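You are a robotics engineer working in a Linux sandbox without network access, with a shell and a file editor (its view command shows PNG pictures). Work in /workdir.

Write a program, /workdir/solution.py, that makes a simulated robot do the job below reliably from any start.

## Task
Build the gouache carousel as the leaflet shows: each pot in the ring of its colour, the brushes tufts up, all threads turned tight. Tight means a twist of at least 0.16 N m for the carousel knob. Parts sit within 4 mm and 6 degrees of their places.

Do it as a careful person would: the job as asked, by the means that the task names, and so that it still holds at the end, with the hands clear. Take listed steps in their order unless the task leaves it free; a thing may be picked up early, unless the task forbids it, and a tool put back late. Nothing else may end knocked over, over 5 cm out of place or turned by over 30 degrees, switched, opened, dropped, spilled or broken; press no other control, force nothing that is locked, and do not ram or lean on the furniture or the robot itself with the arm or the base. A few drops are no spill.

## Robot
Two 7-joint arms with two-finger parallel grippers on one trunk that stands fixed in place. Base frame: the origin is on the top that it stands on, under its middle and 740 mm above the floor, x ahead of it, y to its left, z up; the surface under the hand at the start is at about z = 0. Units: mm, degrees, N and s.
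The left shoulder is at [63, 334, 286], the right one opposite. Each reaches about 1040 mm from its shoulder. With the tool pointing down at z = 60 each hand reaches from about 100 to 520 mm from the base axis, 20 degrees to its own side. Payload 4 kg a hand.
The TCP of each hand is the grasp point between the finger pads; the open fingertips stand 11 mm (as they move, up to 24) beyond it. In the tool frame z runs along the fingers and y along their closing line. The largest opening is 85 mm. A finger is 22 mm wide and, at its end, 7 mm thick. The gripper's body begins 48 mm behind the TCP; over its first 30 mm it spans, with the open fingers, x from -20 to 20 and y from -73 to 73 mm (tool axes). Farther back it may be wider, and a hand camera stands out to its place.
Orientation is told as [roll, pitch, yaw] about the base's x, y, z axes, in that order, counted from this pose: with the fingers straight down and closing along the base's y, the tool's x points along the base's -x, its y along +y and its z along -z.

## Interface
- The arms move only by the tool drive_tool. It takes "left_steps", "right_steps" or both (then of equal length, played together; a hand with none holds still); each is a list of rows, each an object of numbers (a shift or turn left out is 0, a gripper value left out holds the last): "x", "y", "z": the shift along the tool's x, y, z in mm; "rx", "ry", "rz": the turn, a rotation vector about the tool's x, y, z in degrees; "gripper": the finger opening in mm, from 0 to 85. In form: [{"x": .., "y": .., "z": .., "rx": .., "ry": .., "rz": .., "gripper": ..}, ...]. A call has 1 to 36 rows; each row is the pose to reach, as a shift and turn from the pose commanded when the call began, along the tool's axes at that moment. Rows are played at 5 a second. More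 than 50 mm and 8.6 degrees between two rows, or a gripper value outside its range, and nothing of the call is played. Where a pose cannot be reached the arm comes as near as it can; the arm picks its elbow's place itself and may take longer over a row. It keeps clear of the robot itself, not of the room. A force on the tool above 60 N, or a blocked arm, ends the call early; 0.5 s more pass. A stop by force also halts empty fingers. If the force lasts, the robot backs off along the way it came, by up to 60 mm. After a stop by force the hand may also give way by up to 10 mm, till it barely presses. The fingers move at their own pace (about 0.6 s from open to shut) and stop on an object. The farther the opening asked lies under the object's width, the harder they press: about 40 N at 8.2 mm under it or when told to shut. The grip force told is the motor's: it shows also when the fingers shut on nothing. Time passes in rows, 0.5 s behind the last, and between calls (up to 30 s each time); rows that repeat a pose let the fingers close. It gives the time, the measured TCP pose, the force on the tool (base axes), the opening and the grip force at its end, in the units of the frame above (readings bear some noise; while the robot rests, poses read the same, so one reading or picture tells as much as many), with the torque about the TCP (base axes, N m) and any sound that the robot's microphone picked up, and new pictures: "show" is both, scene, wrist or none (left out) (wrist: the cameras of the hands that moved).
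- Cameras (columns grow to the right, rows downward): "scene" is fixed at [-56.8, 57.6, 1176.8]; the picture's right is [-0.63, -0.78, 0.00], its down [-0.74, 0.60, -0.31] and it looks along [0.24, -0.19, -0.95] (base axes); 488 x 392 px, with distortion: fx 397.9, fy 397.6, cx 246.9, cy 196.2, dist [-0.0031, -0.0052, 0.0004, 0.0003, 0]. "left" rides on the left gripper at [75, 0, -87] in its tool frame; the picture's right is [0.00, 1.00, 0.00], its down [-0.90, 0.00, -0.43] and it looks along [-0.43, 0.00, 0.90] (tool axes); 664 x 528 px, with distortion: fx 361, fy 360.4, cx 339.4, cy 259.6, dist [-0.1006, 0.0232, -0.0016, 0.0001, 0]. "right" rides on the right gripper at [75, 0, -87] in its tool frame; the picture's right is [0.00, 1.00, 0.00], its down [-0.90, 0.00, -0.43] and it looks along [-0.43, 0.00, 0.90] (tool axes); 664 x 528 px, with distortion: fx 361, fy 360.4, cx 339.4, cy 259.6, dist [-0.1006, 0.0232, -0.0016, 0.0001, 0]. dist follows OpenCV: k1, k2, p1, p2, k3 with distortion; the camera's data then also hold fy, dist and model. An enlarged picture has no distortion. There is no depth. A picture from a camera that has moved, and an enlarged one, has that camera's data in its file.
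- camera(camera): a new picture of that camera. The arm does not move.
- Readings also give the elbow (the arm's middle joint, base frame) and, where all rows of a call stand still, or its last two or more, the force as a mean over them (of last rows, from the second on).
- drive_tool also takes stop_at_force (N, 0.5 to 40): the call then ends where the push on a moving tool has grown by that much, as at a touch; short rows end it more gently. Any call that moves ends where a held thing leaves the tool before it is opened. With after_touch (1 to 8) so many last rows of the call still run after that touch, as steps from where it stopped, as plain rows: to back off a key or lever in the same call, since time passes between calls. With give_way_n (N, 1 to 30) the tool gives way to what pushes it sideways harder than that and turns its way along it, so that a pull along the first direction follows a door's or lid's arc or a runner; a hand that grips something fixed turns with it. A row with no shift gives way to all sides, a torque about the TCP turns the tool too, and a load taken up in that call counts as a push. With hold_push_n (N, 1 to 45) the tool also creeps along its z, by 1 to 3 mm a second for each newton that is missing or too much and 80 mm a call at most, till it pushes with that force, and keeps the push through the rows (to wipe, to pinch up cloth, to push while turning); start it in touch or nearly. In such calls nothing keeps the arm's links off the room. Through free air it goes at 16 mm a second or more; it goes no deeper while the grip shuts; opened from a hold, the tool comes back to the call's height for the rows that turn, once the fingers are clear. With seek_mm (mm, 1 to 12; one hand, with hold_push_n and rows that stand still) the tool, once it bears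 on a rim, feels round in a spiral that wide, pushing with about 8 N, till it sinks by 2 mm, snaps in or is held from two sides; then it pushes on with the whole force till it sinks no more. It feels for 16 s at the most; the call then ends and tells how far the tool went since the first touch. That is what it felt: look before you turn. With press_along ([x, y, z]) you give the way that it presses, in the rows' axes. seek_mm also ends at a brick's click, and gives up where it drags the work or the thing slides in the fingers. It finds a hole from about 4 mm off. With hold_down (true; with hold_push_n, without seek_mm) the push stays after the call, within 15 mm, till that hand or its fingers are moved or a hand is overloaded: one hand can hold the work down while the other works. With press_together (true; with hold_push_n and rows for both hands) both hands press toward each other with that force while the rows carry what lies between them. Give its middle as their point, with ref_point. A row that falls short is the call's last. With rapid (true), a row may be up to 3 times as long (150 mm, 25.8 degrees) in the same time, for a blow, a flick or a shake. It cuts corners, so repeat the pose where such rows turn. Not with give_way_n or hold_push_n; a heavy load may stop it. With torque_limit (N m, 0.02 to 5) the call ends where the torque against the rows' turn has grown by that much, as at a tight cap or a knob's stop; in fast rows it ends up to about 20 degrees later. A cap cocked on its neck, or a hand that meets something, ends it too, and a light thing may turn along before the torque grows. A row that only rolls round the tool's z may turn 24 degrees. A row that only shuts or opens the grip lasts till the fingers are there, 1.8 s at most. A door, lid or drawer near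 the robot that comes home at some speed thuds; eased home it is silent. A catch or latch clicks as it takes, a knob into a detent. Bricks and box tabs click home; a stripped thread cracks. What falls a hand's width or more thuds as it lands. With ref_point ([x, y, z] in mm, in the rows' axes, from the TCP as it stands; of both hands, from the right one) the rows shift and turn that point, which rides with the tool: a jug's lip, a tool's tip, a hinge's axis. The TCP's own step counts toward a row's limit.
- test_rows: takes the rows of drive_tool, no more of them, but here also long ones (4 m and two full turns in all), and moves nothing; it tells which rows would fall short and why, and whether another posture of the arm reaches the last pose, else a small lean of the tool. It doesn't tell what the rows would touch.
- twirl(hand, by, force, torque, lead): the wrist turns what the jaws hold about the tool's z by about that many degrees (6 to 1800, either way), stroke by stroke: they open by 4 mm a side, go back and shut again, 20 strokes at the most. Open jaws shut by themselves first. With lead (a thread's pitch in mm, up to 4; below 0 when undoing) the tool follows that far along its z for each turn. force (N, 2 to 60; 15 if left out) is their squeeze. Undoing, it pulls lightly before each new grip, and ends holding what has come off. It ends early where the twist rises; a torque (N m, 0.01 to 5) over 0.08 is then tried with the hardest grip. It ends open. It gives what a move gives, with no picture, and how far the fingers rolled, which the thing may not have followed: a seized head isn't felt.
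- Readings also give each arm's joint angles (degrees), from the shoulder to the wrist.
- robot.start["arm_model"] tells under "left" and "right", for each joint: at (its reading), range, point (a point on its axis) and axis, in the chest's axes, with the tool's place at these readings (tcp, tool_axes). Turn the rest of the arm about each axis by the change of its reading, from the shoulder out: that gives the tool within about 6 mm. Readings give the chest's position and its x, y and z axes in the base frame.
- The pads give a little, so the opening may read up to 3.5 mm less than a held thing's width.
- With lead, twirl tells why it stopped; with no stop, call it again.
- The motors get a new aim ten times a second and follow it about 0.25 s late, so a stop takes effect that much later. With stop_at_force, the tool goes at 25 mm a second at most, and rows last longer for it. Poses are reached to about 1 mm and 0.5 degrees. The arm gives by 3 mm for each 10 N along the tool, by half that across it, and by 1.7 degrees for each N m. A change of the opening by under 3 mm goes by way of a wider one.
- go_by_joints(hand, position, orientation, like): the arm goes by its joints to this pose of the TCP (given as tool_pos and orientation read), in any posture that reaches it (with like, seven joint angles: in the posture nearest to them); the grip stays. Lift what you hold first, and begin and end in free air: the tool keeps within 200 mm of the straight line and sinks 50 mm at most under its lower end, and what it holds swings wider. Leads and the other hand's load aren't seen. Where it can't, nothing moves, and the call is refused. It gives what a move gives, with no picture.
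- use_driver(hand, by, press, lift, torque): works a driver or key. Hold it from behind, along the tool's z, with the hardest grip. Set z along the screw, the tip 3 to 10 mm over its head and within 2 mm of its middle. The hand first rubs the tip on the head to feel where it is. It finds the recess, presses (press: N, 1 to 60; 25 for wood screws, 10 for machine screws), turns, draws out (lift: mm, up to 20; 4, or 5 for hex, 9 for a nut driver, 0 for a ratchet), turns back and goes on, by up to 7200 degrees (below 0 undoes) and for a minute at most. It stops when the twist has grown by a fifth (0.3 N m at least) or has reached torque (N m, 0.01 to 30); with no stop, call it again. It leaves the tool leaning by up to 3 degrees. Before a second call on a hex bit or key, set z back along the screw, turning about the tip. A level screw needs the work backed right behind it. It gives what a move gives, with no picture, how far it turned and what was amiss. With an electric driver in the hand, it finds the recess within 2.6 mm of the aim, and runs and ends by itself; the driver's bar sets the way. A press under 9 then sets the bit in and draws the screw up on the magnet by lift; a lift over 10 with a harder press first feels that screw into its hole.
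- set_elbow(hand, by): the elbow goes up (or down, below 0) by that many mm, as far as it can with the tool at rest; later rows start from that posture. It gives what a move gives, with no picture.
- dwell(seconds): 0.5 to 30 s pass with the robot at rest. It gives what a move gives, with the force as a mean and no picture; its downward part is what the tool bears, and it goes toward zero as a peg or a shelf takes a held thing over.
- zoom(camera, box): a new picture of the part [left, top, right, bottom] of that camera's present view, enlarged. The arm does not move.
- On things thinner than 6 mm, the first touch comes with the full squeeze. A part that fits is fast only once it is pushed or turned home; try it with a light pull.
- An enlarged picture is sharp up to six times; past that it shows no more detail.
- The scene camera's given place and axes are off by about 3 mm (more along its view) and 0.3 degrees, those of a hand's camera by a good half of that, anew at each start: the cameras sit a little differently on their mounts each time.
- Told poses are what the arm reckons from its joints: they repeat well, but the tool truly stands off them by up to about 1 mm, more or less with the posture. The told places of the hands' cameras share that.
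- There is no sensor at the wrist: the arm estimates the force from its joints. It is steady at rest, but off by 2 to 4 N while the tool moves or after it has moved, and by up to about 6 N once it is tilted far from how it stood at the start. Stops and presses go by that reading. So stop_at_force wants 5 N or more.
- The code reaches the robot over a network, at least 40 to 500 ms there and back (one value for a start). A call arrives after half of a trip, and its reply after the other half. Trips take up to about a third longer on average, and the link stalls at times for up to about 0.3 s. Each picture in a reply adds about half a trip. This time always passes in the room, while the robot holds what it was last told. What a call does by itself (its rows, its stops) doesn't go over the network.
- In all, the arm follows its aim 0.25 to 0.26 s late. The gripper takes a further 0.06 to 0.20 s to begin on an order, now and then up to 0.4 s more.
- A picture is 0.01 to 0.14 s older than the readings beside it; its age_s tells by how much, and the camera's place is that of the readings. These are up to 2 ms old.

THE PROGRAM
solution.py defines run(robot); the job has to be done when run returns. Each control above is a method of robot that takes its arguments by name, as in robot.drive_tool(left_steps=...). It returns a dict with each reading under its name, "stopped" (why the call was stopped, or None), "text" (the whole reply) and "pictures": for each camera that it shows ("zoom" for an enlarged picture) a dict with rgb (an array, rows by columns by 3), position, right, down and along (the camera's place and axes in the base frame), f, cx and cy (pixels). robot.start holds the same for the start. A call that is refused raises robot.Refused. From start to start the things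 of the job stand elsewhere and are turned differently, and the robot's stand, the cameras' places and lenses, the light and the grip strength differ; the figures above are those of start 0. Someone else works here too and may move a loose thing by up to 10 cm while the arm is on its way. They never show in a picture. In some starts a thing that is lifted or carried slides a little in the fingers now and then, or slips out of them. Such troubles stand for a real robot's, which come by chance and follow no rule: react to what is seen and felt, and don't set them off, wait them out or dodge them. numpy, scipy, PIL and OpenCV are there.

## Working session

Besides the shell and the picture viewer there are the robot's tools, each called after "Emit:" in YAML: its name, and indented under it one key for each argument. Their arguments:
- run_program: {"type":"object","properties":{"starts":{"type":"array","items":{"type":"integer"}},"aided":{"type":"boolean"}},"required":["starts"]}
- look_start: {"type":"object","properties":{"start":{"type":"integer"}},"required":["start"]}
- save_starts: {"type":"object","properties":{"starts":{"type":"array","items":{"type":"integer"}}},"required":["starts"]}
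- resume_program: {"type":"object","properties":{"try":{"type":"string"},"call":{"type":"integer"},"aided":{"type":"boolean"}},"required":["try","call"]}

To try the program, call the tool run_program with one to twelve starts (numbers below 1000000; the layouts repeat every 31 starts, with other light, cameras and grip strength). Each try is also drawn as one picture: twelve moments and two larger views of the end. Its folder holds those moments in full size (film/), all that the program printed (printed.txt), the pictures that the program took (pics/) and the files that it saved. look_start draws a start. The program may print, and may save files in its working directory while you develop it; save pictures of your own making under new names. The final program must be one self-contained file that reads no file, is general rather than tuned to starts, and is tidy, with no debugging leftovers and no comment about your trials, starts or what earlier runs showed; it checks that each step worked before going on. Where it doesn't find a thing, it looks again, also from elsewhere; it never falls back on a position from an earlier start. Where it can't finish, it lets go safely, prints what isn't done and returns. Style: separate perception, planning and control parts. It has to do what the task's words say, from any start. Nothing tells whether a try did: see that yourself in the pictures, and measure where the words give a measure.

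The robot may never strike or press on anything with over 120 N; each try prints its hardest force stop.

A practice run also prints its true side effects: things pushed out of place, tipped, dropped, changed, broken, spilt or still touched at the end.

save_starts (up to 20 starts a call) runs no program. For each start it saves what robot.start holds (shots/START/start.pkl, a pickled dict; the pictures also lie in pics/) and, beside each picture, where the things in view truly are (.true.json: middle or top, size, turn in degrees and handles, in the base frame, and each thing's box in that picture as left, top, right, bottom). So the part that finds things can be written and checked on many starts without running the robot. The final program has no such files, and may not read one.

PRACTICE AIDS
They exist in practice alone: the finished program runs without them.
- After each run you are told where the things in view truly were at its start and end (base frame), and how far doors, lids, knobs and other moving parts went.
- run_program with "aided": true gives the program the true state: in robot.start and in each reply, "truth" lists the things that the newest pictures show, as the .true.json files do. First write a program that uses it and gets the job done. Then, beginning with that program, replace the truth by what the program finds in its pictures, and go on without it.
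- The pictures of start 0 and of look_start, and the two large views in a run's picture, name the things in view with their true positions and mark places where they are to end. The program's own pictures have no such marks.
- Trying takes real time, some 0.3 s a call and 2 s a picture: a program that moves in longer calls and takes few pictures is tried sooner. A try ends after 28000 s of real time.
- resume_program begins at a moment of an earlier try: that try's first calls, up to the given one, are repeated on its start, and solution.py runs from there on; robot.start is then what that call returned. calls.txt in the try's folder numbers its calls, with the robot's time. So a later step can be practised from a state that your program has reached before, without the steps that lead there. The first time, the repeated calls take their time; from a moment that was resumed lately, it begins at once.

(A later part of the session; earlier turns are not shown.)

```bash
cd /workdir && sed -n 268,490p src/2_perception.py
```

```text
    tint = ((off - brighter[..., None]) ** 2 * weights).sum(-1)
    return (tint / 0.045 ** 2 + 3 * np.log1p((brighter / shade) ** 2 / 3) + matt * glare).min(-1)


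def colour_misfits(views, points, names, shade=0.11):
    """How badly the colour at these points fits each of the paints, over all views that show them."""
    total, weight = np.full(len(names), 1e-2), 1e-4
    for view in views:
        colours = view.colours(points)
        if len(colours) > 0.7 * len(points):
            middle = points.mean(0)
            colour, counts = np.median(colours, 0) / view.light(middle), steepness(view, middle)
            total += counts * np.minimum([paint_misfit(colour, name, shade) for name in names], 40)
            weight += counts
    return total / weight


def find_furniture(views):
    """The far wall's x, the left wall's y and the leaflet's (front, right, left), from where the wood ends."""
    sheet = Sheet((0, -800), (900, 1000), 5.0)
    wood, weight = 0.0, 1e-6
    for view in views:
        colours, shown = sheet.lay(view, view.rgb, 0.0)
        colours = colours / view.light() / WOOD + 0.02
        counts = shown * steepness(view, sheet.points)
        wood = wood + counts * np.clip(1.25 + np.log(colours[..., 0] / colours[..., 2]) / 0.25, 0, 1)
        weight = weight + counts
    wood, seen = wood / weight, weight > 0.003

    def drop(axis):
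        """How much more wood lies just before each cell than just beyond it."""
        before, beyond = (sum(np.roll(wood, sign * k, axis) for k in range(1, 6)) / 5 for sign in (1, -1))
        return (before - beyond) * np.roll(seen, 5, axis) * np.roll(seen, -5, axis)

    ahead, span = drop(0), int(LEAFLET_WIDTH / sheet.step)
    edge = cv2.blur(ahead, (span, 1), borderType=cv2.BORDER_CONSTANT) * (sheet.xs > 300)[:, None]
    if edge.max() < 0.35:
        raise Trouble("the leaflet was not seen")
    nearest = np.argmax(edge.max(1) > 0.6 * edge.max())
    i, j = np.unravel_index(edge[:nearest + 8].argmax(), edge.shape)
    front, right, left = sheet.xs[i], sheet.ys[j] - LEAFLET_WIDTH / 2, sheet.ys[j] + LEAFLET_WIDTH / 2
    far = np.where(sheet.xs > front + LEAFLET_DEPTH, ahead[:, sheet.ys > left].sum(1), 0)
    side = np.where(sheet.ys > left + 2 * WHEEL_RADIUS, drop(1)[sheet.xs > 150].sum(0), 0)
    return sheet.xs[far.argmax()], sheet.ys[side.argmax()], (front, right - 15, left + 15)


def wheel_turn(views, centre):
    """How a level wheel with its foot at centre is turned, by the colours of its rings."""
    angles = np.arange(0, 360, 2.0)
    band = disc(18, 20.5, 24) + 19 * UP
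    misfit = np.zeros((len(RING_COLOURS), len(angles)))
    for view in views:
        pixels = view.project(centre + 106 * heading(angles)[:, None] + band)
        colours, shown = view.sample(view.rgb, pixels) / view.light(centre), view.shows(pixels)
        for i, name in enumerate(RING_COLOURS):
            merit = np.exp(-paint_misfit(colours, name, 0.25) / 10)
            misfit[i] -= steepness(view, centre) * np.roll((shown * merit).mean(1), -15 * i)
    return angles[misfit.sum(0).argmin()]


def brush_guesses(views, sheet, level):
    """Poses of brushes that lie level at this height, best first: a green handle, then a brown tuft."""
    green, brown, weight = 0.0, 0.0, 0.01
    for view in views:
        colours, shown = sheet.lay(view, view.rgb, level)
        r, g, b = np.moveaxis(np.log(colours / view.light() + 3), -1, 0)
        counts = shown * steepness(view, sheet.points)
        green = green + counts * np.clip((g - r - 0.05) / 0.25, 0, 1) * np.clip((g - b + 0.05) / 0.1, 0, 1)
        brown = brown + counts * np.clip((r - g - 0.28) / 0.2, 0, 1)
        weight = weight + counts
    green, brown = (np.float32(a / weight) for a in (green, brown))
    cells = np.argwhere(green > 0.35)[:8000]
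    if not len(cells):
        return []

    def mean(image, angle, stations, sides=(0,)):
        offsets = [(s - BRUSH_HANDLE / 2) * heading(angle) + t * heading(angle + 90) for s in stations for t in sides]
        spots = (cells[:, None] + np.array(offsets)[:, :2] / sheet.step)[..., ::-1]
        return cv2.remap(image, np.float32(spots), None, cv2.INTER_LINEAR).mean(1)

    angles, handle = np.arange(0, 360, 2.0), np.linspace(2, BRUSH_HANDLE - 2, 20)
    scores = np.array([mean(green, a, handle, (-1.5, 1.5)) - mean(green, a, handle[::2], (-10, 10))
                       - 0.3 * mean(green, a, (-10, -4, 130, 136)) + 0.25 * mean(brown, a, (155, 160, 165, 170))
                       for a in angles])
    guesses = []
    for i in np.argsort(-scores.max(0)):
        centre, axis = sheet.points[tuple(cells[i])] + level * UP, heading(angles[scores[:, i].argmax()])
        if scores[:, i].max() > 0.45 and all(np.linalg.norm(np.cross(centre - g.p, g.axis)) > 12 for g in guesses):
            guesses.append(Pose(centre - BRUSH_HANDLE / 2 * axis, swing(UP, axis)))
    return guesses


def over_rack(views, pose):
    """Whether the white plate of the rack, rather than wood, lies under a brush."""
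    for side in (-1, 1):
        strip = [pose.p * [1, 1, 0] + s * pose.axis + side * t * np.cross(UP, pose.axis) + RACK_PLATE * UP
                 for s in range(45, 110, 8) for t in (12, 16)]
        colours = np.vstack([view.colours(np.array(strip)) / view.light() / WOOD for view in views])
        if len(colours) > 10 and np.median(colours[:, 2] / (colours[:, 0] + 0.01)) > 1.28:
            return True
    return False


def fit_on_table(views, thing, others=()):
    """Fits a thing that rests on a level surface: it can only have slid or turned about the vertical."""
    turns = thing.kind == "wheel" or not thing.upright
    return fit(views, thing, [5, 5, 0, 0, 0, 4 * turns], others=others)


def fit_in_hand(view, thing, hold):
    """The held thing's pose in the hand, which may have slid or turned between the pads, and its support."""
    held = view.tool @ hold
    spins = (0, 3, -3, 6, -6, 10, -10, 14, -14) if thing.kind == "wheel" else (0,)
    spread = [3, 1, 4, 1, 4, 3] if thing.kind == "wheel" else [3, 0.5, 4, 0.3, 4, 0.3]
    best = (0.0, hold)
    for slide, spin in itertools.product((0, 4, 8, 13, 18), spins):
        guess = thing.at(Pose(held.p - slide * UP, held.R @ turn(UP, spin)))
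        support = fit([view], guess, spread, view.tool.R, reaches=(4, 2.5, 1.5, 0.8, 0.5, 0.4))
        if support > best[0] + 0.05:
            best = (support, view.tool.inverse() @ guess.pose)
        if support > 0.7:
            break
    return best[::-1]


def likeness(colours):
    """How well each colour fits each paint, from 0 to 1, whether that is lit from above or by the table."""
    levels, index = np.unique(np.round(np.log(colours.reshape(-1, 3) + 8) / 0.04), axis=0, return_inverse=True)
    colours = np.maximum(np.exp(0.04 * levels) - 8, 0)
    lights = [(level * (WOOD / WOOD[1]) ** bounce, cost) for level, bounce, cost in ((1, 0, 0), (0.75, 0.25, 0.5), (0.6, 0.5, 3))]
    misfits = [paint_misfit(colours, name, 0.5, 90) if name == "wood" else
               np.min([paint_misfit(colours / light, name, 0.2) + cost for light, cost in lights], 0) for name in PAINT_NAMES]
    return np.exp(-np.float32(misfits).T / 10)[index.ravel()]


class Clues:
    """For each paint, where a view shows it though nothing known accounts for it (1), or shows something else (-1)."""

    def __init__(self, view, world, but):
        self.view = view
        likes = likeness(view.coarse_rgb / view.light()).reshape(*view.clear.shape, -1)
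        self.depth = np.float32(np.linalg.norm(view.coarse_places - view.pose.p, axis=-1))
        judged = world.on_table(view.coarse_places, 6.0)
        accounted = likes[..., PAINT_NAMES.index("wood")]
        for thing in world.known(but):
            points, _, _, paints, shapes = skin(thing.kind, thing.paint, 2.5)
            points = thing.pose.apply(points)
            for shape in np.unique(shapes):
                depth = self.depth_of(points[shapes == shape])
                covered = cv2.dilate(np.uint8(depth < 1e4), np.ones((3, 3), np.uint8)) > 0
                accounted = np.maximum(accounted, covered * likes[..., np.unique(paints[shapes == shape])].max(-1))
                self.depth, judged = np.minimum(self.depth, depth), judged | covered
        self.evidence = (likes - accounted[..., None]) * (judged & view.clear)[..., None]

    def cells(self, points):
        """The coarse cells in which the points show, and whether they lie in the picture at all."""
        pixels = self.view.project(points)
        column, row = (np.clip(pixels[..., i], 0, self.view.size[i] - 1).astype(int) // 4 for i in (0, 1))
        return row, column, ((pixels >= 0) & (pixels < self.view.size)).all(-1)

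    def depth_of(self, points):
        row, column, inside = self.cells(points)
        depth = np.full(self.depth.shape, 1e4, np.float32)
        np.minimum.at(depth, (row[inside], column[inside]), np.linalg.norm(points[inside] - self.view.pose.p, axis=1))
        return cv2.morphologyEx(depth, cv2.MORPH_OPEN, np.ones((3, 3), np.uint8))

    def in_view(self, points):
        """The cells of the points, and whether nothing known hides them."""
        row, column, inside = self.cells(points)
        return row, column, inside & (np.linalg.norm(points - self.view.pose.p, axis=-1) < self.depth[row, column] + 6)

    def traces(self, thing):
        """Where any paint of the thing shows unaccounted for."""
        return self.evidence[..., np.unique(skin(thing.kind, thing.paint, 2.5).paints)].max(-1)

    def suspects(self, thing):
        """Places at which the thing may be, likeliest first."""
        size = 3.0 if thing.kind == "brush" else 0.6 * thing.radius
        own = self.evidence[..., PAINT_NAMES.index(thing.paint)]
        width = size * self.view.focal[0] / 4 / np.median(self.depth)
        traces, own = (cv2.GaussianBlur(np.float32(np.maximum(image, 0)), (0, 0), width) for image in (self.traces(thing), own))
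        score = np.sqrt(traces * np.maximum(own, 0.03))
        rows, columns = np.nonzero((score >= cv2.dilate(score, np.ones((15, 15), np.uint8))) & (score > 0.1))
        order = np.argsort(-score[rows, columns])
        rows, columns = rows[order], columns[order]
        return self.view.pose.p + self.view.coarse_rays[rows, columns] * (self.depth[rows, columns, None] - min(thing.radius, 20))


def resemblance(clues, thing, poses):
    """How far the clues bear the thing out at each of a stack of poses, from -1 to 1."""
    points, normals, areas, paints, _ = skin(thing.kind, thing.paint, {"wheel": 14.0, "base": 12.0}.get(thing.kind, 5.0))
    points, normals = poses.apply(points), normals @ np.swapaxes(poses.R, -1, -2)
    total, seen = 0.0, 0.0
    for clue in clues:
        row, column, shown = clue.in_view(points)
        facing = areas * np.maximum((normals * unit(clue.view.pose.p - points)).sum(-1), 0)
        total += (facing * shown * clue.evidence[row, column, paints]).sum(-1)
        seen += facing.sum(-1)
    return total / seen - 0.04 * np.maximum(-points[..., 2].min(-1) - 1, 0)


def likely_poses(clues, thing, place):
    """Poses near the place that fit the clues, best first, from a random search that starts where they agree."""
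    random = np.random.default_rng(0)
    reach = max(thing.radius, thing.height * 0.8) + 35
    spots = random.uniform([*(place[:2] - reach), 0], [*(place[:2] + reach), max(place[2], 40) + 70], (300000, 3))
    agreement = 0.0
    for clue in clues:
        row, column, shown = clue.in_view(spots)
        agreement += shown * clue.traces(thing)[row, column]
    spots = spots[np.argsort(-agreement)[:max(30, (agreement > 0.6 * agreement.max()).sum())]]
    first, second = random.choice(spots, (2, 1500))
    if thing.kind in ("wheel", "base"):
        axes = unit(UP + random.normal(0, 0.15, first.shape))
        middles = spots.mean(0) + random.normal(0, 12, first.shape)
    else:
        axes = unit(first - second + random.normal(0, 1, first.shape))
        middles = (first + second) / 2 + axes * random.normal(0, thing.height / 6, (len(axes), 1))
    across = unit(np.cross(axes, random.normal(0, 1, axes.shape)))
    turns = np.stack([across, np.cross(axes, across), axes], -1)

    def poses(middles, turns):
        return Pose(middles - thing.height / 2 * turns[..., 2], turns)
```

```bash
cd /workdir && sed -n 1,330p src/3_planning.py
```

```text
# =============================================================================
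# Planning
# =============================================================================


class Kinematics:
    """One arm's joints. Planned postures keep the elbow up, with the third joint at zero."""

    def __init__(self, start, side):
        model = start["arm_model"][side]
        chest = Pose(start["chest position"], np.array(start["chest axes"]).T)
        self.limits = np.array(model["range"], float)
        self.points = chest.apply(model["point"])
        self.axes = unit(np.array(model["axis"]) @ chest.R.T)
        self.tool = chest @ Pose(model["tcp"], np.array(model["tool_axes"]).T)
        self.tool, self.points, self.axes = self.forward(-np.array(model["at"]))
        self.signs = np.sign(self.axes.sum(1))
        self.shoulder = np.append(self.points[0, :2], self.points[1, 2])
        self.upper, self.fore, self.wrist = np.diff([*self.points[[1, 3, 5], 2], self.tool.p[2]])

    def forward(self, joints):
        """The tool's pose and each joint's place and axis, for a stack of postures."""
        joints = np.asarray(joints, float)
        stack = joints.shape[:-1]
        frame = Pose(np.zeros(stack + (3,)), np.broadcast_to(np.eye(3), stack + (3, 3)))
        points, axes = [], []
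        for i, (point, axis) in enumerate(zip(self.points, self.axes)):
            points.append(frame.apply(point))
            axes.append(frame.R @ axis)
            R = turn(axis, joints[..., i])
            frame = frame @ Pose(point - R @ point, R)
        return frame @ self.tool, np.stack(points, -2), np.stack(axes, -2)

    def inverse(self, pose):
        """Postures for a stack of poses, and the degrees that each has to spare."""
        reach = pose.p - self.wrist * pose.axis - self.shoulder
        span = np.linalg.norm(reach, axis=-1)
        cosine = (span ** 2 - self.upper ** 2 - self.fore ** 2) / (2 * self.upper * self.fore)
        bend = np.arccos(np.clip(cosine, -1, 1))
        lean = np.degrees(np.arctan2(np.hypot(reach[..., 0], reach[..., 1]), reach[..., 2])
                          - np.arctan2(self.fore * np.sin(bend), self.upper + self.fore * np.cos(bend)))
        swivel, bend = azimuth(reach), np.degrees(bend)
        forearm = turn(UP, swivel) @ turn(Y, lean + bend)
        rest = np.swapaxes(forearm, -1, -2) @ pose.R @ self.tool.R.T
        pitch = np.degrees(np.arccos(np.clip(rest[..., 2, 2], -1, 1)))
        roll = np.degrees(np.arctan2(rest[..., 2, 1], -rest[..., 2, 0]))
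        joints = self.signs * np.stack([swivel, lean, 0 * lean, bend, azimuth(rest[..., 2]), pitch, roll], -1)
        spare = np.minimum(joints - self.limits[:, 0], self.limits[:, 1] - joints)
        spare = np.minimum((spare - [40, 10, 0, 0, 20, 0, 5]).min(-1), np.minimum(pitch - 12, bend - 18))
        return joints, spare

    def link_balls(self, points):
        """Balls along the upper arm and the forearm, from the joints' places."""
        shoulder, elbow, wrist = (points[..., i, None, :] for i in (1, 3, 5))
        upper = shoulder + np.linspace(0.4, 1, 6)[:, None] * (elbow - shoulder)
        fore = elbow + np.linspace(0.2, 1, 6)[:, None] * (wrist - elbow)
        return np.concatenate([upper, fore], -2), np.array([50] * 5 + [58] + [46] * 5 + [50], float)


def capsule_distance(points, capsules):
    """The distance of points to the nearest capsule (rows of two ends and a radius)."""
    if not len(capsules):
        return np.full(points.shape[:-1], np.inf)
    capsules = np.asarray(capsules, float)
    start, along = capsules[:, :3], capsules[:, 3:6] - capsules[:, :3]
    length2 = np.maximum((along ** 2).sum(1), 1e-6)
    ahead = points @ along.T - (start * along).sum(1)
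    share = np.clip(ahead / length2, 0, 1)
    square = (points ** 2).sum(-1)[..., None] - 2 * points @ start.T + (start ** 2).sum(1)
    return (np.sqrt(np.maximum(square - 2 * share * ahead + share ** 2 * length2, 0)) - capsules[:, 6]).min(-1)


def cylinder_distance(points, cylinders):
    """The distance of points to the nearest standing cylinder (rows of x, y, radius, top)."""
    if not len(cylinders):
        return np.full(points.shape[:-1], np.inf)
    cylinders = np.asarray(cylinders, float)
    out = np.hypot(points[..., :1] - cylinders[:, 0], points[..., 1:2] - cylinders[:, 1]) - cylinders[:, 2]
    over = points[..., 2:] - cylinders[:, 3]
    return (np.hypot(np.maximum(out, 0), np.maximum(over, 0)) + np.minimum(np.maximum(out, over), 0)).min(-1)


def capsule_balls(capsules):
    """Balls (x, y, z, radius) strung along capsules."""
    return np.array([(*at, c[6]) for c in np.asarray(capsules, float)
                     for at in np.linspace(c[:3], c[3:6], 2 + int(2 * np.linalg.norm(c[3:6] - c[:3]) / c[6]))])


class Room:
    """All that a hand can run into: table, walls, leaflet, parts and the robot itself."""

    MAST = [(0, 0, 0, 0, 0, 40, 52), (-115, 0, 98, 52, 0, 98, 34),
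            (-5, 0, 105, -165, 0, 760, 27), (-120, -40, 830, -120, 40, 830, 90)]
    FURNITURE_GAP, ROBOT_GAP, ARM_GAP = 12.0, 6.0, 12.0

    def __init__(self, hands, world):
        self.hands, self.world = hands, world
        # Until the walls and the leaflet have been seen, they are taken to be close.
        self.far_wall = max(680.0, max(hand.pose.p[0] for hand in hands) + 120)
        self.left_wall = max(470.0, max(hand.pose.p[1] for hand in hands) + 120)
        self.leaflet = None
        self.fixed = list(self.MAST)
        for x, y, z in (hand.arm.shoulder for hand in hands):
            self.fixed += [(x, y, 0, x, y, 140, 48), (x, y, 210, x, y, z, 58)]

    def arm_capsules(self, hand, joints=None):
        """The moving links of an arm, with its gripper."""
        tool, points, _ = hand.arm.forward(hand.joints if joints is None else joints)
        spread = hand.opening / 2 + 7
        parts = [([0, 0, -300], [0, 0, -120], 42), ([0, -45, -65], [0, 45, -65], 32),
                 ([-42, 0, -100], [80, 0, -100], 24), ([60, -28, -150], [60, 28, -150], 22)]
        parts += [([0, side * spread, -35], [0, side * spread, 12], 14) for side in (-1, 1)]
        if hand.load is not None:
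            thing, hold = hand.load
            parts.append((hold.p, hold.apply(thing.height * UP), thing.radius))
        return [(*points[1], *points[3], 54), (*points[3], *points[5], 48)] + [
            (*tool.apply(a), *tool.apply(b), radius) for a, b, radius in parts]

    def leaflet_balls(self):
        if self.leaflet is None:
            return np.zeros((0, 4))
        front, right, left = self.leaflet
        return np.array([(front + share * LEAFLET_DEPTH + 8, y, share * LEAFLET_HEIGHT - 4, 20)
                         for share in np.linspace(0.06, 0.96, 12) for y in np.linspace(right + 25, left - 25, 17)])

    def blockers(self, hand):
        """Balls for all that can hide the table from a hand's camera, apart from the parts."""
        own = hand_balls(hand.opening)
        own = own[(own[:, 2] > -100) & (own[:, 0] < 45)] + [0, 0, 0, 1.5]
        capsules = self.fixed + self.arm_capsules(hand.partner) + self.arm_capsules(hand)[:1]
        return np.vstack([placed(own, hand.pose), capsule_balls(capsules), self.leaflet_balls()])

    def leaflet_distance(self, points):
        if self.leaflet is None:
            return np.full(points.shape[:-1], np.inf)
        front, right, left = self.leaflet
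        face = unit([-LEAFLET_HEIGHT, 0, LEAFLET_DEPTH])
        return np.maximum.reduce([(points - front * X) @ face, points[..., 2] - LEAFLET_HEIGHT,
                                  right - points[..., 1], points[..., 1] - left])

    def furniture_distance(self, points):
        return np.minimum.reduce([self.far_wall - points[..., 0], self.left_wall - points[..., 1],
                                  self.leaflet_distance(points)])

    def part_solids(self, skip=()):
        """The parts as standing cylinders and, where they lie, as capsules."""
        cylinders, capsules = [], []
        for thing in self.world.known():
            if thing in skip:
                continue
            for x, y, radius, low, high in SOLIDS[thing.kind]:
                foot, top = thing.pose.apply([[x, y, low], [x, y, high]])
                if abs(thing.pose.axis[2]) > 0.99:
                    cylinders.append((top[0], top[1], radius, max(top[2], foot[2])))
                else:
                    inset = min(0.5 * radius, (high - low) / 2) * thing.pose.axis
                    capsules.append((*(foot + inset), *(top - inset), 1.1 * radius))
        return np.reshape(cylinders, (-1, 4)), np.reshape(capsules, (-1, 7))

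    def part_distance(self, points, skip=()):
        cylinders, capsules = self.part_solids(skip)
        out = np.full(points.shape[:-1], 200.0)
        low = points[..., 2] < max(cylinders[:, 3].max(initial=0), capsules[:, [2, 5]].max(initial=0)) + 110
        out[low] = np.minimum(cylinder_distance(points[low], cylinders), capsule_distance(points[low], capsules))
        return out

    def body(self, hand, joints, opening, load):
        """Centres and radii of the balls of an arm and its load, for a stack of postures."""
        tool, points, _ = hand.arm.forward(joints)
        balls = hand_balls(opening)
        if load is not None:
            balls = np.vstack([placed(load[0].balls(), load[1]), balls])
        links, link_radii = hand.arm.link_balls(points)
        return np.concatenate([tool.apply(balls[:, :3]), links], -2), np.concatenate([balls[:, 3], link_radii])

    def clearance(self, hand, joints, opening, load=None, skip=(), alone=False, reaching=False):
        """The least gap round the arm for a stack of postures; load is (thing, pose in the hand).

        Alone, the other arm is taken to make way. Reaching, the fingers may come down to the table."""
        centres, radii = self.body(hand, joints, opening, load)
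        gaps = [self.furniture_distance(centres) - self.FURNITURE_GAP, self.part_distance(centres, skip),
                capsule_distance(centres, self.fixed) - self.ROBOT_GAP,
                centres[..., 2] + (np.where(radii < 5, 20, -3) if reaching else 0)]
        shoulder = hand.partner.arm.shoulder
        other = [(*shoulder, *(shoulder + 170 * UP), 60)] if alone else self.arm_capsules(hand.partner)
        gaps.append(capsule_distance(centres, other) - self.ARM_GAP)
        return (np.minimum.reduce(gaps) - radii).min(-1)

    def in_sight(self, hand, eyes, targets):
        """Whether neither the robot nor the leaflet stands between each eye and its target."""
        share = np.linspace(0.05, 0.95, 19)[:, None]
        points = eyes[..., None, :] + share * (targets - eyes)[..., None, :]
        gap = np.minimum(self.leaflet_distance(points), capsule_distance(points, self.fixed))
        return (gap - 24 * share[:, 0]).min(-1) > 0


class Paths:
    """Chooses postures, paths and viewpoints in a room."""

    TRAVEL_GAP = 12.0

    def __init__(self, room):
        self.room = room

    def rate(self, hand, stages, opening, **how):
        """For stacks of poses that the tool passes in turn: the last postures and the least gaps.

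        The gap is minus infinity where a joint would come too near its limit."""
        joints, spare = (np.array(a) for a in zip(*(hand.arm.inverse(poses) for poses in stages)))
        steady = np.abs(np.diff(joints, axis=0)).max((0, 2), initial=0) < 45
        usable = np.flatnonzero((spare.min(0) > 3) & steady)
        gap = np.full(joints.shape[1], -np.inf)
        gap[usable] = np.inf
        for stage in joints:
            usable = usable[gap[usable] > 0]
            for chunk in np.array_split(usable, len(usable) // 60 + 1) if len(usable) else ():
                gap[chunk] = np.minimum(gap[chunk], self.room.clearance(hand, stage[chunk], opening, **how))
        return joints[-1], gap

    def route(self, hand, goal, alone=False, attempts=1000):
        """Postures that lead the arm to the goal posture by free straight joint moves."""
        def gaps(postures):
            return self.room.clearance(hand, np.asarray(postures), hand.opening, hand.load, alone=alone)

        start = hand.joints
        start_gap, goal_gap = gaps([start, goal])
        if goal_gap < 0:
            raise NoWay("the goal is not free")

        def free(a, b):
            postures = np.linspace(a, b, 3 + int(np.abs(b - a).max() / 2.0))
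            need = np.full(len(postures), self.TRAVEL_GAP)
            for end, gap in ((start, start_gap), (goal, goal_gap)):
                need = np.minimum(need, gap - 1 + 0.5 * np.maximum(np.abs(postures - end).max(1) - 4, 0))
            return all((gaps(postures[part]) >= need[part]).all() for part in (np.s_[::5], np.s_[:]))

        def lifted(posture, rise):
            joints, spare = hand.arm.inverse(hand.arm.forward(posture)[0].raised(rise))
            return joints if spare > 1 and np.abs(joints - posture).max() < 70 else posture

        def routes():
            yield from self.detours(hand, goal)
            yield [goal]
            for rise in (25, 50, 90, 150, 230):
                first, last = lifted(start, rise), lifted(goal, rise)
                yield [lifted((start + goal) / 2, rise), goal]
                yield [first, goal]
                yield [last, goal]
                yield [first, last, goal]
            random = np.random.default_rng(0)
            for attempt in range(attempts):
                rise = random.choice([40, 90, 160])
                spread = np.array([25, 15, 0, 20, 25, 25, 50]) * min(0.4 + attempt / 300, 1.6)
                via = start + random.uniform(0.2, 0.8) * (goal - start) + random.normal(0, 1, 7) * spread
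                via, spare = hand.arm.inverse(hand.arm.forward(via)[0])
                if spare > 3 and gaps([via])[0] > self.TRAVEL_GAP:
                    yield [via, goal]
                    yield [lifted(start, rise), via, lifted(goal, rise), goal]

        for route in routes():
            legs = [(a, b) for a, b in zip([start] + route, route) if b is goal or np.abs(b - a).max() > 0.5]
            if all(free(a, b) for a, b in legs):
                return [posture for a, b in legs for posture in self.hops(hand, a, b)]
        raise NoWay("no free path")

    def detours(self, hand, goal):
        """Routes on which a load goes round the carousel rather than over it, and stays over the table."""
        world = self.room.world
        if hand.load is None or world.wheel.seat is None:
            return
        middle = Thing(hand.load[0].kind, pose=hand.load[1]).middle
        start, end = hand.arm.forward([hand.joints, goal])[0].apply(middle)
        centre, wide = world.wheel.pose.p, WHEEL_RADIUS + 40.0
        begins, ends = (azimuth(point - centre) for point in (start, end))
        first, last = (np.hypot(*(point - centre)[:2]) for point in (start, end))
        if min(first, last) < 20 or max(first, last) < WHEEL_RADIUS:
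            return
        shorter = (ends - begins + 180) % 360 - 180
        for sweep in (shorter, shorter - math.copysign(360, shorter)):
            lead, trail = (np.degrees(np.arccos(min(wide / far, 1))) if far > wide else 25.0 for far in (first, last))
            arc = abs(sweep) - lead - trail
            angles = begins + np.sign(sweep) * (lead + np.linspace(0, arc, 2 + int(arc / 60))) if arc > 0 else np.zeros(0)
            corners = np.vstack([start, centre + wide * heading(angles[:1] if arc < 12 else angles), end])[:, :2]
            places = np.vstack([np.linspace(a, b, 2 + int(np.linalg.norm(b - a) / 260))[1:] for a, b in zip(corners, corners[1:])])
            shares = np.cumsum(np.linalg.norm(np.diff(np.vstack([start[:2], places]), axis=0), axis=1))
            shares, places = shares[:-1] / shares[-1], places[:-1]
            axes = hand.arm.forward(hand.joints + shares[:, None] * (goal - hand.joints))[0].R
            for rise in (0, 25, 60):
                levels = start[2] + shares * (end[2] - start[2]) + rise
                vias, spare = hand.arm.inverse(Pose(np.column_stack([places, levels]) - axes @ middle, axes))
                if (spare > 1).all():
                    yield [*vias, goal]

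    def hops(self, hand, a, b):
        """Splits a joint move until the tool stays near the chord of each piece."""
        places = hand.arm.forward(np.linspace(a, b, 15))[0].p
        stray = capsule_distance(places, [(*places[0], *places[-1], 0)]).max()
        sink = min(places[0, 2], places[-1, 2]) - places[:, 2].min()
        if stray < 130 and sink < 30 and np.abs(b - a).max() < 170:
            return [b]
        return self.hops(hand, a, (a + b) / 2) + self.hops(hand, (a + b) / 2, b)

    def rests(self, hand, postures, margin):
        """Postures, nearest first, in which this arm keeps clear of the other one's given postures.

        The list is None if it is clear of them where it stands."""
        other = hand.partner
        swept = np.vstack([np.linspace(a, b, 2 + int(np.abs(b - a).max() / 8)) for a, b in zip(postures, postures[1:])])
        centres, radii = self.room.body(other, swept, other.opening, other.load)

        def clear(joints):
            return (capsule_distance(centres, self.room.arm_capsules(hand, joints)) - radii).min() > margin

        if clear(hand.joints):
            return None
        return list(itertools.islice(filter(clear, self.high_postures(hand)), 4))

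    def high_postures(self, hand):
        """Free postures with the hand well above the table, nearest first."""
        bearing, reach, level = (a.ravel() for a in np.meshgrid(np.arange(-75, 76, 15.0), [270, 380, 520], [330, 450, 560]))
        poses = Pose(hand.arm.shoulder * [1, 1, 0] + reach[:, None] * heading(bearing) + level[:, None] * UP,
                     tool_axes(bearing, 10.0))
        joints, gap = self.rate(hand, [poses], hand.opening, load=hand.load)
        joints = joints[gap > 25]
        return joints[np.argsort(np.abs(joints - hand.joints)[:, :6].sum(1))]

    def viewpoints(self, hand, target, distance, slants=(0, 12, 25, 36, 46), shun=(), alone=True):
        """Tool poses from which the hand's camera sees the target, as (cost, hand, pose), best first.

        The slant is that of the line of sight, which should not come from near the eyes to be shunned."""
```

```bash
cd /workdir && sed -n 330,660p src/3_planning.py
```

```text
        The slant is that of the line of sight, which should not come from near the eyes to be shunned."""
        yaw, slant, far = (a.ravel() for a in np.meshgrid(
            np.arange(0, 360, 20.0), sorted({s * sign for s in slants for sign in (-1, 1)}), [1.0, 1.25, 0.85, 1.6]))
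        aim = CAMERA_SLANT - 11.0
        axes = tool_axes(yaw, aim + slant)
        sight = axes @ turn(Y, -aim)[:, 2]
        eyes = target - (far * distance)[:, None] * sight
        poses = Pose(eyes - axes @ CAMERA_MOUNT.p, axes)
        joints, gap = self.rate(hand, [poses], hand.opening, load=hand.load, alone=alone)
        cost = np.abs(slant) + 60 * np.abs(far - 1) + 0.3 * np.abs(joints - hand.joints).max(1)
        for eye in shun:
            cost += 3 * np.maximum(45 - angle_between(eye - target, -sight), 0)
        good = np.flatnonzero((gap > self.TRAVEL_GAP + 6) & self.room.in_sight(hand, eyes, target))
        return [(cost[i], hand, poses[i]) for i in good[np.argsort(cost[good])]]

    def calibration_poses(self, hand, centre):
        """Poses over the centre at two heights, with the hand turned one way and the other way round."""
        yaws = np.arange(0, 360, 15.0)
        high, low = (Pose(np.tile(centre + level * UP, (len(yaws), 1)), tool_axes(yaws)) for level in (290.0, 135.0))
        joints, gap = self.rate(hand, [high, low], hand.opening, alone=True)
        half = len(yaws) // 2
        roll = np.abs(joints[:, 6])
        cost = np.where(np.minimum(gap, np.roll(gap, half)) > self.TRAVEL_GAP,
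                        np.maximum(roll, np.roll(roll, half)) + 0.2 * np.abs(joints[:, 6] - hand.joints[6]), np.inf)
        if not np.isfinite(cost.min()):
            raise NoWay(f"the {hand.side} hand does not get over the base")
        first = cost.argmin()
        second = (first + half) % len(yaws)
        return [high[first], low[first], low[second], high[second]]


# A way to hold a part. The lean is the tool's tilt when the part is upright; the pads
# take it by its axis at the station, which lies off their middle and back from their tips.
Grip = namedtuple("Grip", "cost lean station off back")
# One pick and place: the tool's poses at both ends, the part's pose at the goal, the openings.
Transfer = namedtuple("Transfer", "cost hand thing pick opening place goal seat")


def backed(tools, by):
    """Tool poses moved up by so much, as nearly as that goes without a shift along the closing line."""
    closing = tools.R[..., 1]
    return tools.shifted(by * unit(UP - closing * closing[..., 2:]))


@contextlib.contextmanager
def supposing(poses):
    """Gives things other poses (None to take them away) for a while."""
    real = {thing: thing.pose for thing in poses}
    try:
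        for thing, pose in poses.items():
            thing.pose = pose
        yield
    finally:
        for thing, pose in real.items():
            thing.pose = pose


class Transfers:
    """Chooses the hand, the grip and the turn of the wrist that bring a part to a goal."""

    STATIONS = {"pot": [34.0, 20.0, 8.0], "cup": [32.0, 20.0, 8.0], "knob": [28.0, 21.0], "bearing": [9.0, 5.0],
                "wheel": [44.0], "brush": [88.0, 70.0, 108.0]}
    BITES = [(0, 0, 12), (3, 0, 7.5), (8, 0, 5), (12, 5, 5), (12, -5, 5), (20, 8, 2.5), (20, -8, 2.5), (24, 0, 2.5)]
    LOOK_RISE, NEAR_RISE = 105.0, 36.0

    def __init__(self, room, paths):
        self.room, self.paths, self.world = room, paths, room.world
        self.failed = []

    @staticmethod
    def width(thing):
        return 2 * (HUB_RADIUS if thing.kind == "wheel" else thing.radius)

    @staticmethod
    def hover_rise(thing, seat):
        """How high above its goal a part is held for the last look."""
        if seat is None:
            return 60.0
        return {"bearing": 100.0, "wheel": 85.0, "knob": 55.0, "brush": 62.0}.get(thing.kind, 70.0)

    def mouth(self, thing, seat):
        """How high above its goal a part can first touch its seat."""
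        if seat is None:
            return 6.0
        if seat in SEATS:
            return SEATS[seat][2] - WHEEL_FLOOR
        return SPINDLE_TOP - self.goal(thing, seat).p[2]

    def goal(self, thing, seat):
        """Where a part is let go; the bearing ring slides the last bit, since the spindle would meet the palm."""
        return self.world.seat_pose(seat).raised(6.0 if thing.kind == "bearing" else 0.0)

    def hold(self, thing, grip):
        """The part's pose in the hand."""
        axes = tool_axes(0.0, grip.lean).T
        at = np.array([grip.off, 0, finger_reach(self.width(thing)) - grip.back])
        return Pose(at - grip.station * axes[:, 2], axes)

    def grips(self, thing, goal, seat):
        """The grips in which the part keeps clear of the hand's body, cheapest first."""
        ideal = 15 * round((angle_between(thing.pose.axis, UP) + angle_between(goal.axis, UP)) / 30)
        leans = {sign * (ideal + more) for sign in (-1, 1) for more in range(-48, 49, 12) if abs(ideal + more) <= 180}
        if thing.kind == "wheel" or seat == "on the thread":
            ideal, leans = 0, [0]
        elif thing.kind == "brush" and seat is not None:
            ideal, leans = 60, [-65, -55, -45, 52, 60, 70, 80, 90]
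        stations = self.STATIONS[thing.kind][:1 if thing.standing or seat == "on the thread" else 3]
        body = hand_balls(self.width(thing))
        body, balls = body[body[:, 3] > 5], thing.balls()
        out = []
        for lean, (rank, station), (cost, off, back) in itertools.product(
                leans, enumerate(stations), [(0, 0, 18)] if thing.kind == "wheel" else self.BITES):
            grip = Grip(cost + 0.6 * abs(abs(lean) - ideal) + 6 * rank, lean, station, off, back)
            held = placed(balls, self.hold(thing, grip))
            if (np.linalg.norm(held[:, None, :3] - body[:, :3], axis=2) - held[:, 3:] - body[:, 3]).min() > 3:
                out.append(grip)
        return sorted(out)

    @staticmethod
    def frames(pose):
        """The frames of a round part at this pose, turned in steps about its axis."""
        level = np.cross(UP, pose.axis)
        closing = unit(level) if np.linalg.norm(level) > 0.2 else pose.R[:, 1]
        axes = np.column_stack([np.cross(closing, pose.axis), closing, pose.axis]) @ turn(UP, np.arange(0, 360, 10.0))
        return Pose(np.tile(pose.p, (len(axes), 1)), axes)

    @staticmethod
    def working_poses(tools, seat):
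        """The poses that the tool takes at a seat: it rolls with the knob, and draws back from a brush."""
        if seat == "on the thread":
            return [tools @ Pose(0 * UP, turn(UP, roll)) for roll in (160, 120, 80, 40, 0)]
        return [tools.shifted(-45 * tools.axis), tools] if seat in TUBES else [tools]

    def reaches(self, hand, thing, pose, hold, seat=None, picking=False):
        """The tool's poses for the part at this pose, with the cost and opening of each that is free."""
        tools = self.frames(pose) @ hold.inverse()
        width, hover = self.width(thing), self.hover_rise(thing, seat)
        racked = self.world.rack.pose is not None and np.linalg.norm(pose.p - self.world.rack.pose.p) < 60
        costs, openings = np.full(len(tools.p), np.inf), np.zeros(len(tools.p))
        stages = [backed(tools, rise) for rise in ((0, self.NEAR_RISE, 70, self.LOOK_RISE) if picking else (0, hover / 2, hover))]
        stages[:1] = self.working_poses(tools, seat)
        slope = np.abs(tools.R[:, 2, 1])
        for margin, extra in ((13, 0), (8, 8), (5, 20)) if picking else ((16 if seat == "on the thread" else 7, 0),):
            corners = tools.apply([(x * FINGER_WIDTH / 2, y * ((width + margin) / 2 + 7), finger_reach(width))
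                                   for x in (-1, 1) for y in (-1, 1)])
            tried = np.flatnonzero((corners[..., 2].min(1) > 1.0 + racked * (RACK_PLATE + 0.5))
                                   & (tools.axis[:, 2] < 0.05) & (slope < (0.66 if picking else 0.1)))
            if not len(tried) or costs.min() < 25:
                continue
            joints, gap = self.paths.rate(hand, [stage[tried] for stage in stages], width + margin,
                                          skip=(thing,), alone=True, reaching=True)
            roll = 0.2 * np.abs(joints[:, 6] - 75) if seat == "on the thread" else 0.05 * np.abs(joints[:, 6])
            cost = (extra + 4 * np.maximum(7 - gap, 0) + 0.5 * np.maximum(18 - gap, 0) + 40 * slope[tried]
                    + roll + 0.03 * np.abs(joints - hand.joints).max(1))
            better = (gap > 1.2) & (cost < costs[tried])
            costs[tried[better]], openings[tried[better]] = cost[better], width + margin
        free = np.isfinite(costs)
        return tools[free], costs[free], openings[free]

    def picker(self, thing):
        """A function of hand and grip that gives the ways to pick the thing up as it lies now, and remembers them."""
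        pose = thing.pose
        return functools.lru_cache(maxsize=None)(
            lambda hand, grip: self.reaches(hand, thing, pose, self.hold(thing, grip), picking=True))

    def plan(self, thing, goal, seat, picker=None):
        """The cheapest single transfer to the goal pose, or None."""
        picker, options = picker or self.picker(thing), []
        for grip in self.grips(thing, goal, seat):
            if options and grip.cost + 8 > min(option.cost for option in options):
                break
            for hand in self.room.hands:
                picks, pick_costs, openings = picker(hand, grip)
                if not len(pick_costs):
                    continue
                places, place_costs, _ = self.reaches(hand, thing, goal, self.hold(thing, grip), seat)
                if not len(place_costs):
                    continue
                rolls = [hand.arm.inverse(tools)[0][:, 6] for tools in (picks, places)]
                costs = grip.cost + pick_costs[:, None] + place_costs + 0.04 * np.abs(rolls[0][:, None] - rolls[1])
                for old in self.failed:
                    if old.hand is hand and np.linalg.norm(old.pick.p - thing.middle) < 100:
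                        alike = Rotation.from_matrix(picks.R @ old.pick.R.T).magnitude() < 0.6
                        costs += (12 + 25 * alike)[:, None]
                if thing.kind == "wheel":
                    turned = azimuth(places.R[:, :, 1]) - azimuth(picks.R[:, :, 1])[:, None]
                    costs += 0.15 * angle_between(heading(azimuth(thing.pose.R[:, 0]) + turned), X)
                i, j = np.unravel_index(costs.argmin(), costs.shape)
                options.append(Transfer(costs[i, j], hand, thing, picks[i], openings[i], places[j], goal, seat))
        return min(options, key=lambda option: option.cost, default=None)

    def passable(self, transfer, attempts=60):
        """Whether paths are readily found for the empty hand to the part and for the part to its goal."""
        hand, thing = copy.copy(transfer.hand), transfer.thing
        above, hover = (hand.arm.inverse(pose)[0] for pose in (
            backed(transfer.pick, self.LOOK_RISE), transfer.place.raised(self.hover_rise(thing, transfer.seat))))
        try:
            hand.opening = transfer.opening
            self.paths.route(hand, above, True, attempts)
            hand.joints, hand.opening, hand.load = above, self.width(thing), (thing, self.expected_hold(thing, transfer.pick))
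            with supposing({thing: None}):
                self.paths.route(hand, hover, True, attempts)
        except NoWay:
            return False
        return True

    def choose(self, things):
        """The best transfer of one of the things to a free seat, or else one that prepares for it."""
        seats = self.world.free_seats(things[0])[:1 if things[0].kind == "brush" else None]
        in_the_way = self.under_wheel() if things[0].kind == "wheel" else []
        for thing in in_the_way:
            transfer = self.plan_aside(thing)
            if transfer is not None:
                return transfer
        if in_the_way or not seats:
            raise NoWay(f"the place for the {things[0].name} is not free")
        for attempts in (30, 30, 60, 60, 200, 200):
            options = [self.plan(thing, self.goal(thing, seat), seat) for thing in things for seat in seats]
            best = min((option for option in options if option is not None), key=lambda option: option.cost, default=None)
            if best is None:
                break
            if self.passable(best, attempts):
                return best
            self.failed.append(best)
        for prepare, thing in itertools.product((self.plan_aside, self.plan_room), things):
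            transfer = prepare(thing, seats[0])
            if transfer is not None:
                return transfer
        raise NoWay(f"there is no way to bring the {things[0].name} to its place")

    def follow(self, transfer, pick, before):
        """The pick pose after a new look at the thing, which was thought to be at the pose before."""
        hand, thing = transfer.hand, transfer.thing
        moved = Pose(thing.pose.p, swing(before.axis, thing.pose.axis)) @ Pose(-before.p) @ pick
        if np.linalg.norm(moved.p - pick.p) > 15 or angle_between(before.axis, thing.pose.axis) > 8:
            raise Trouble(f"the {thing.name} has moved")
        stages = [backed(moved, rise)[None] for rise in (self.NEAR_RISE, 0)]
        if self.paths.rate(hand, stages, transfer.opening, skip=(thing,), alone=True, reaching=True)[1][0] < 0.01:
            raise Trouble(f"there is no room for the fingers round the {thing.name}")
        return moved

    @staticmethod
    def expected_hold(thing, tool):
        """The part's pose in the hand once the fingers have shut on it and drawn it to their middle."""
        hold = tool.inverse() @ thing.pose
        across = unit(np.cross(Y, hold.axis))
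        axes = np.column_stack([across, Y, np.cross(across, Y)])
        if thing.kind == "wheel":
            axes = swing(hold.axis, axes[:, 2]) @ hold.R
        along = hold.axis @ -hold.p
        return Pose((hold.p + along * hold.axis) * [1, 0, 1] - along * axes[:, 2], axes)

    def placement(self, hand, goal, seat, near):
        """The tool's pose, like the one given, that brings the held thing to the goal, and the opening to let go."""
        thing, hold = hand.load
        now = near @ hold
        tools, costs, releases = self.reaches(hand, thing, Pose(goal.p, swing(now.axis, goal.axis) @ now.R), hold, seat)
        if not len(costs):
            raise NoWay(f"there is no room to put the {thing.name} down")
        turns = np.degrees(Rotation.from_matrix(tools.R @ near.R.T).magnitude())
        best = (costs + np.minimum(turns, 10 + 0.2 * turns)).argmin()
        return tools[best], releases[best]

    def under_wheel(self):
        """The things that stand where the wheel is to go."""
        world = self.world
        return [thing for thing in world.known(but=world.wheel)
                if thing.seat is None and thing not in (world.base, world.rack)
                and (np.linalg.norm(placed(thing.balls(), thing.pose)[:, :2] - world.base.pose.p[:2], axis=1)
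                     - thing.balls()[:, 3]).min() < WHEEL_RADIUS + 6]

    def free_spots(self, thing, near):
        """Places on the table, out of everything's way and in easy reach, best first."""
        spots = Sheet((160, -650), (600, 700), 25.0).points.reshape(-1, 3).astype(float)
        size = thing.height / 2 + 10 if thing.kind == "brush" else thing.radius + 8
        gap = np.minimum.reduce([
            self.room.part_distance(spots + 3 * UP, (thing,)), self.room.furniture_distance(spots) - 50,
            capsule_distance(spots, self.room.fixed) - 40,
            np.linalg.norm(spots - self.world.base.pose.p, axis=1) - WHEEL_RADIUS - 10]) - size
        reach = np.min([np.abs(np.hypot(*(spots - hand.arm.shoulder)[:, :2].T) - 420) for hand in self.room.hands], 0)
        far = np.linalg.norm((spots - near)[:, :2], axis=1)
        cost = far + 8 * np.maximum(35 - gap, 0) + 3 * np.maximum(reach - 100, 0)
        chosen = []
        for i in np.argsort(cost):
            if gap[i] > 10 and far[i] > 70 and self.world.on_table(spots[i], size + 50) and all(
                    np.linalg.norm(spots[i] - other) > 90 for other in chosen):
                chosen.append(spots[i])
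        return chosen

    def resting_poses(self, thing, near):
        """Poses on free places of the table in which the part can be put down: upright ones, then lying ones."""
        spots = self.free_spots(thing, near)
        upright = [Pose(spot) for spot in spots[:12] if thing.kind != "brush"]
        lying = [Pose(spot + thing.radius * UP - thing.height / 2 * axis, swing(UP, axis))
                 for spot in spots[:6] for axis in heading(np.arange(0, 360, 60.0)) if thing.kind not in ("wheel", "bearing")]
        return upright + lying

    def plan_aside(self, thing, seat=None):
        """A transfer to a free place on the table, from which there is a way on to the seat if one is given."""
        picker = self.picker(thing)
        for rest in self.resting_poses(thing, thing.middle):
            transfer = self.plan(thing, rest, None, picker)
            if transfer is None or not self.passable(transfer):
                continue
            with supposing({thing: rest}):
                if seat is None or self.plan(thing, self.goal(thing, seat), seat) is not None or (
                        not thing.upright and thing.kind != "brush" and self.plan(thing, Pose(thing.middle * [1, 1, 0]), None)):
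                    return transfer
        return None

    def plan_room(self, thing, seat):
        """A transfer that takes away one of the neighbours that keep the fingers from the thing."""
        world = self.world
        spots = placed(thing.balls(), thing.pose)[:, :3]
        gaps = {other: np.linalg.norm(spots - other.middle, axis=1).min() for other in world.known(but=thing)
                if other.kind in ("pot", "cup", "brush") or other.kind in ("knob", "bearing") and other.seat is None}
        near = sorted((other for other in gaps if gaps[other] < 110), key=lambda other: gaps[other] + 20 * bool(other.seat))[:5]
        for count in (1, 2, 3, len(near)):
            for group in itertools.combinations(near, count):
                with supposing(dict.fromkeys(group)):
                    picker = self.picker(thing)
                    helps = any(len(picker(hand, grip)[1]) for grip in self.grips(thing, thing.pose, None)[:60]
                                for hand in self.room.hands)
                for other in group if helps else ():
                    transfer = self.plan_aside(other)
                    if transfer is not None:
                        return transfer
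        return None
```

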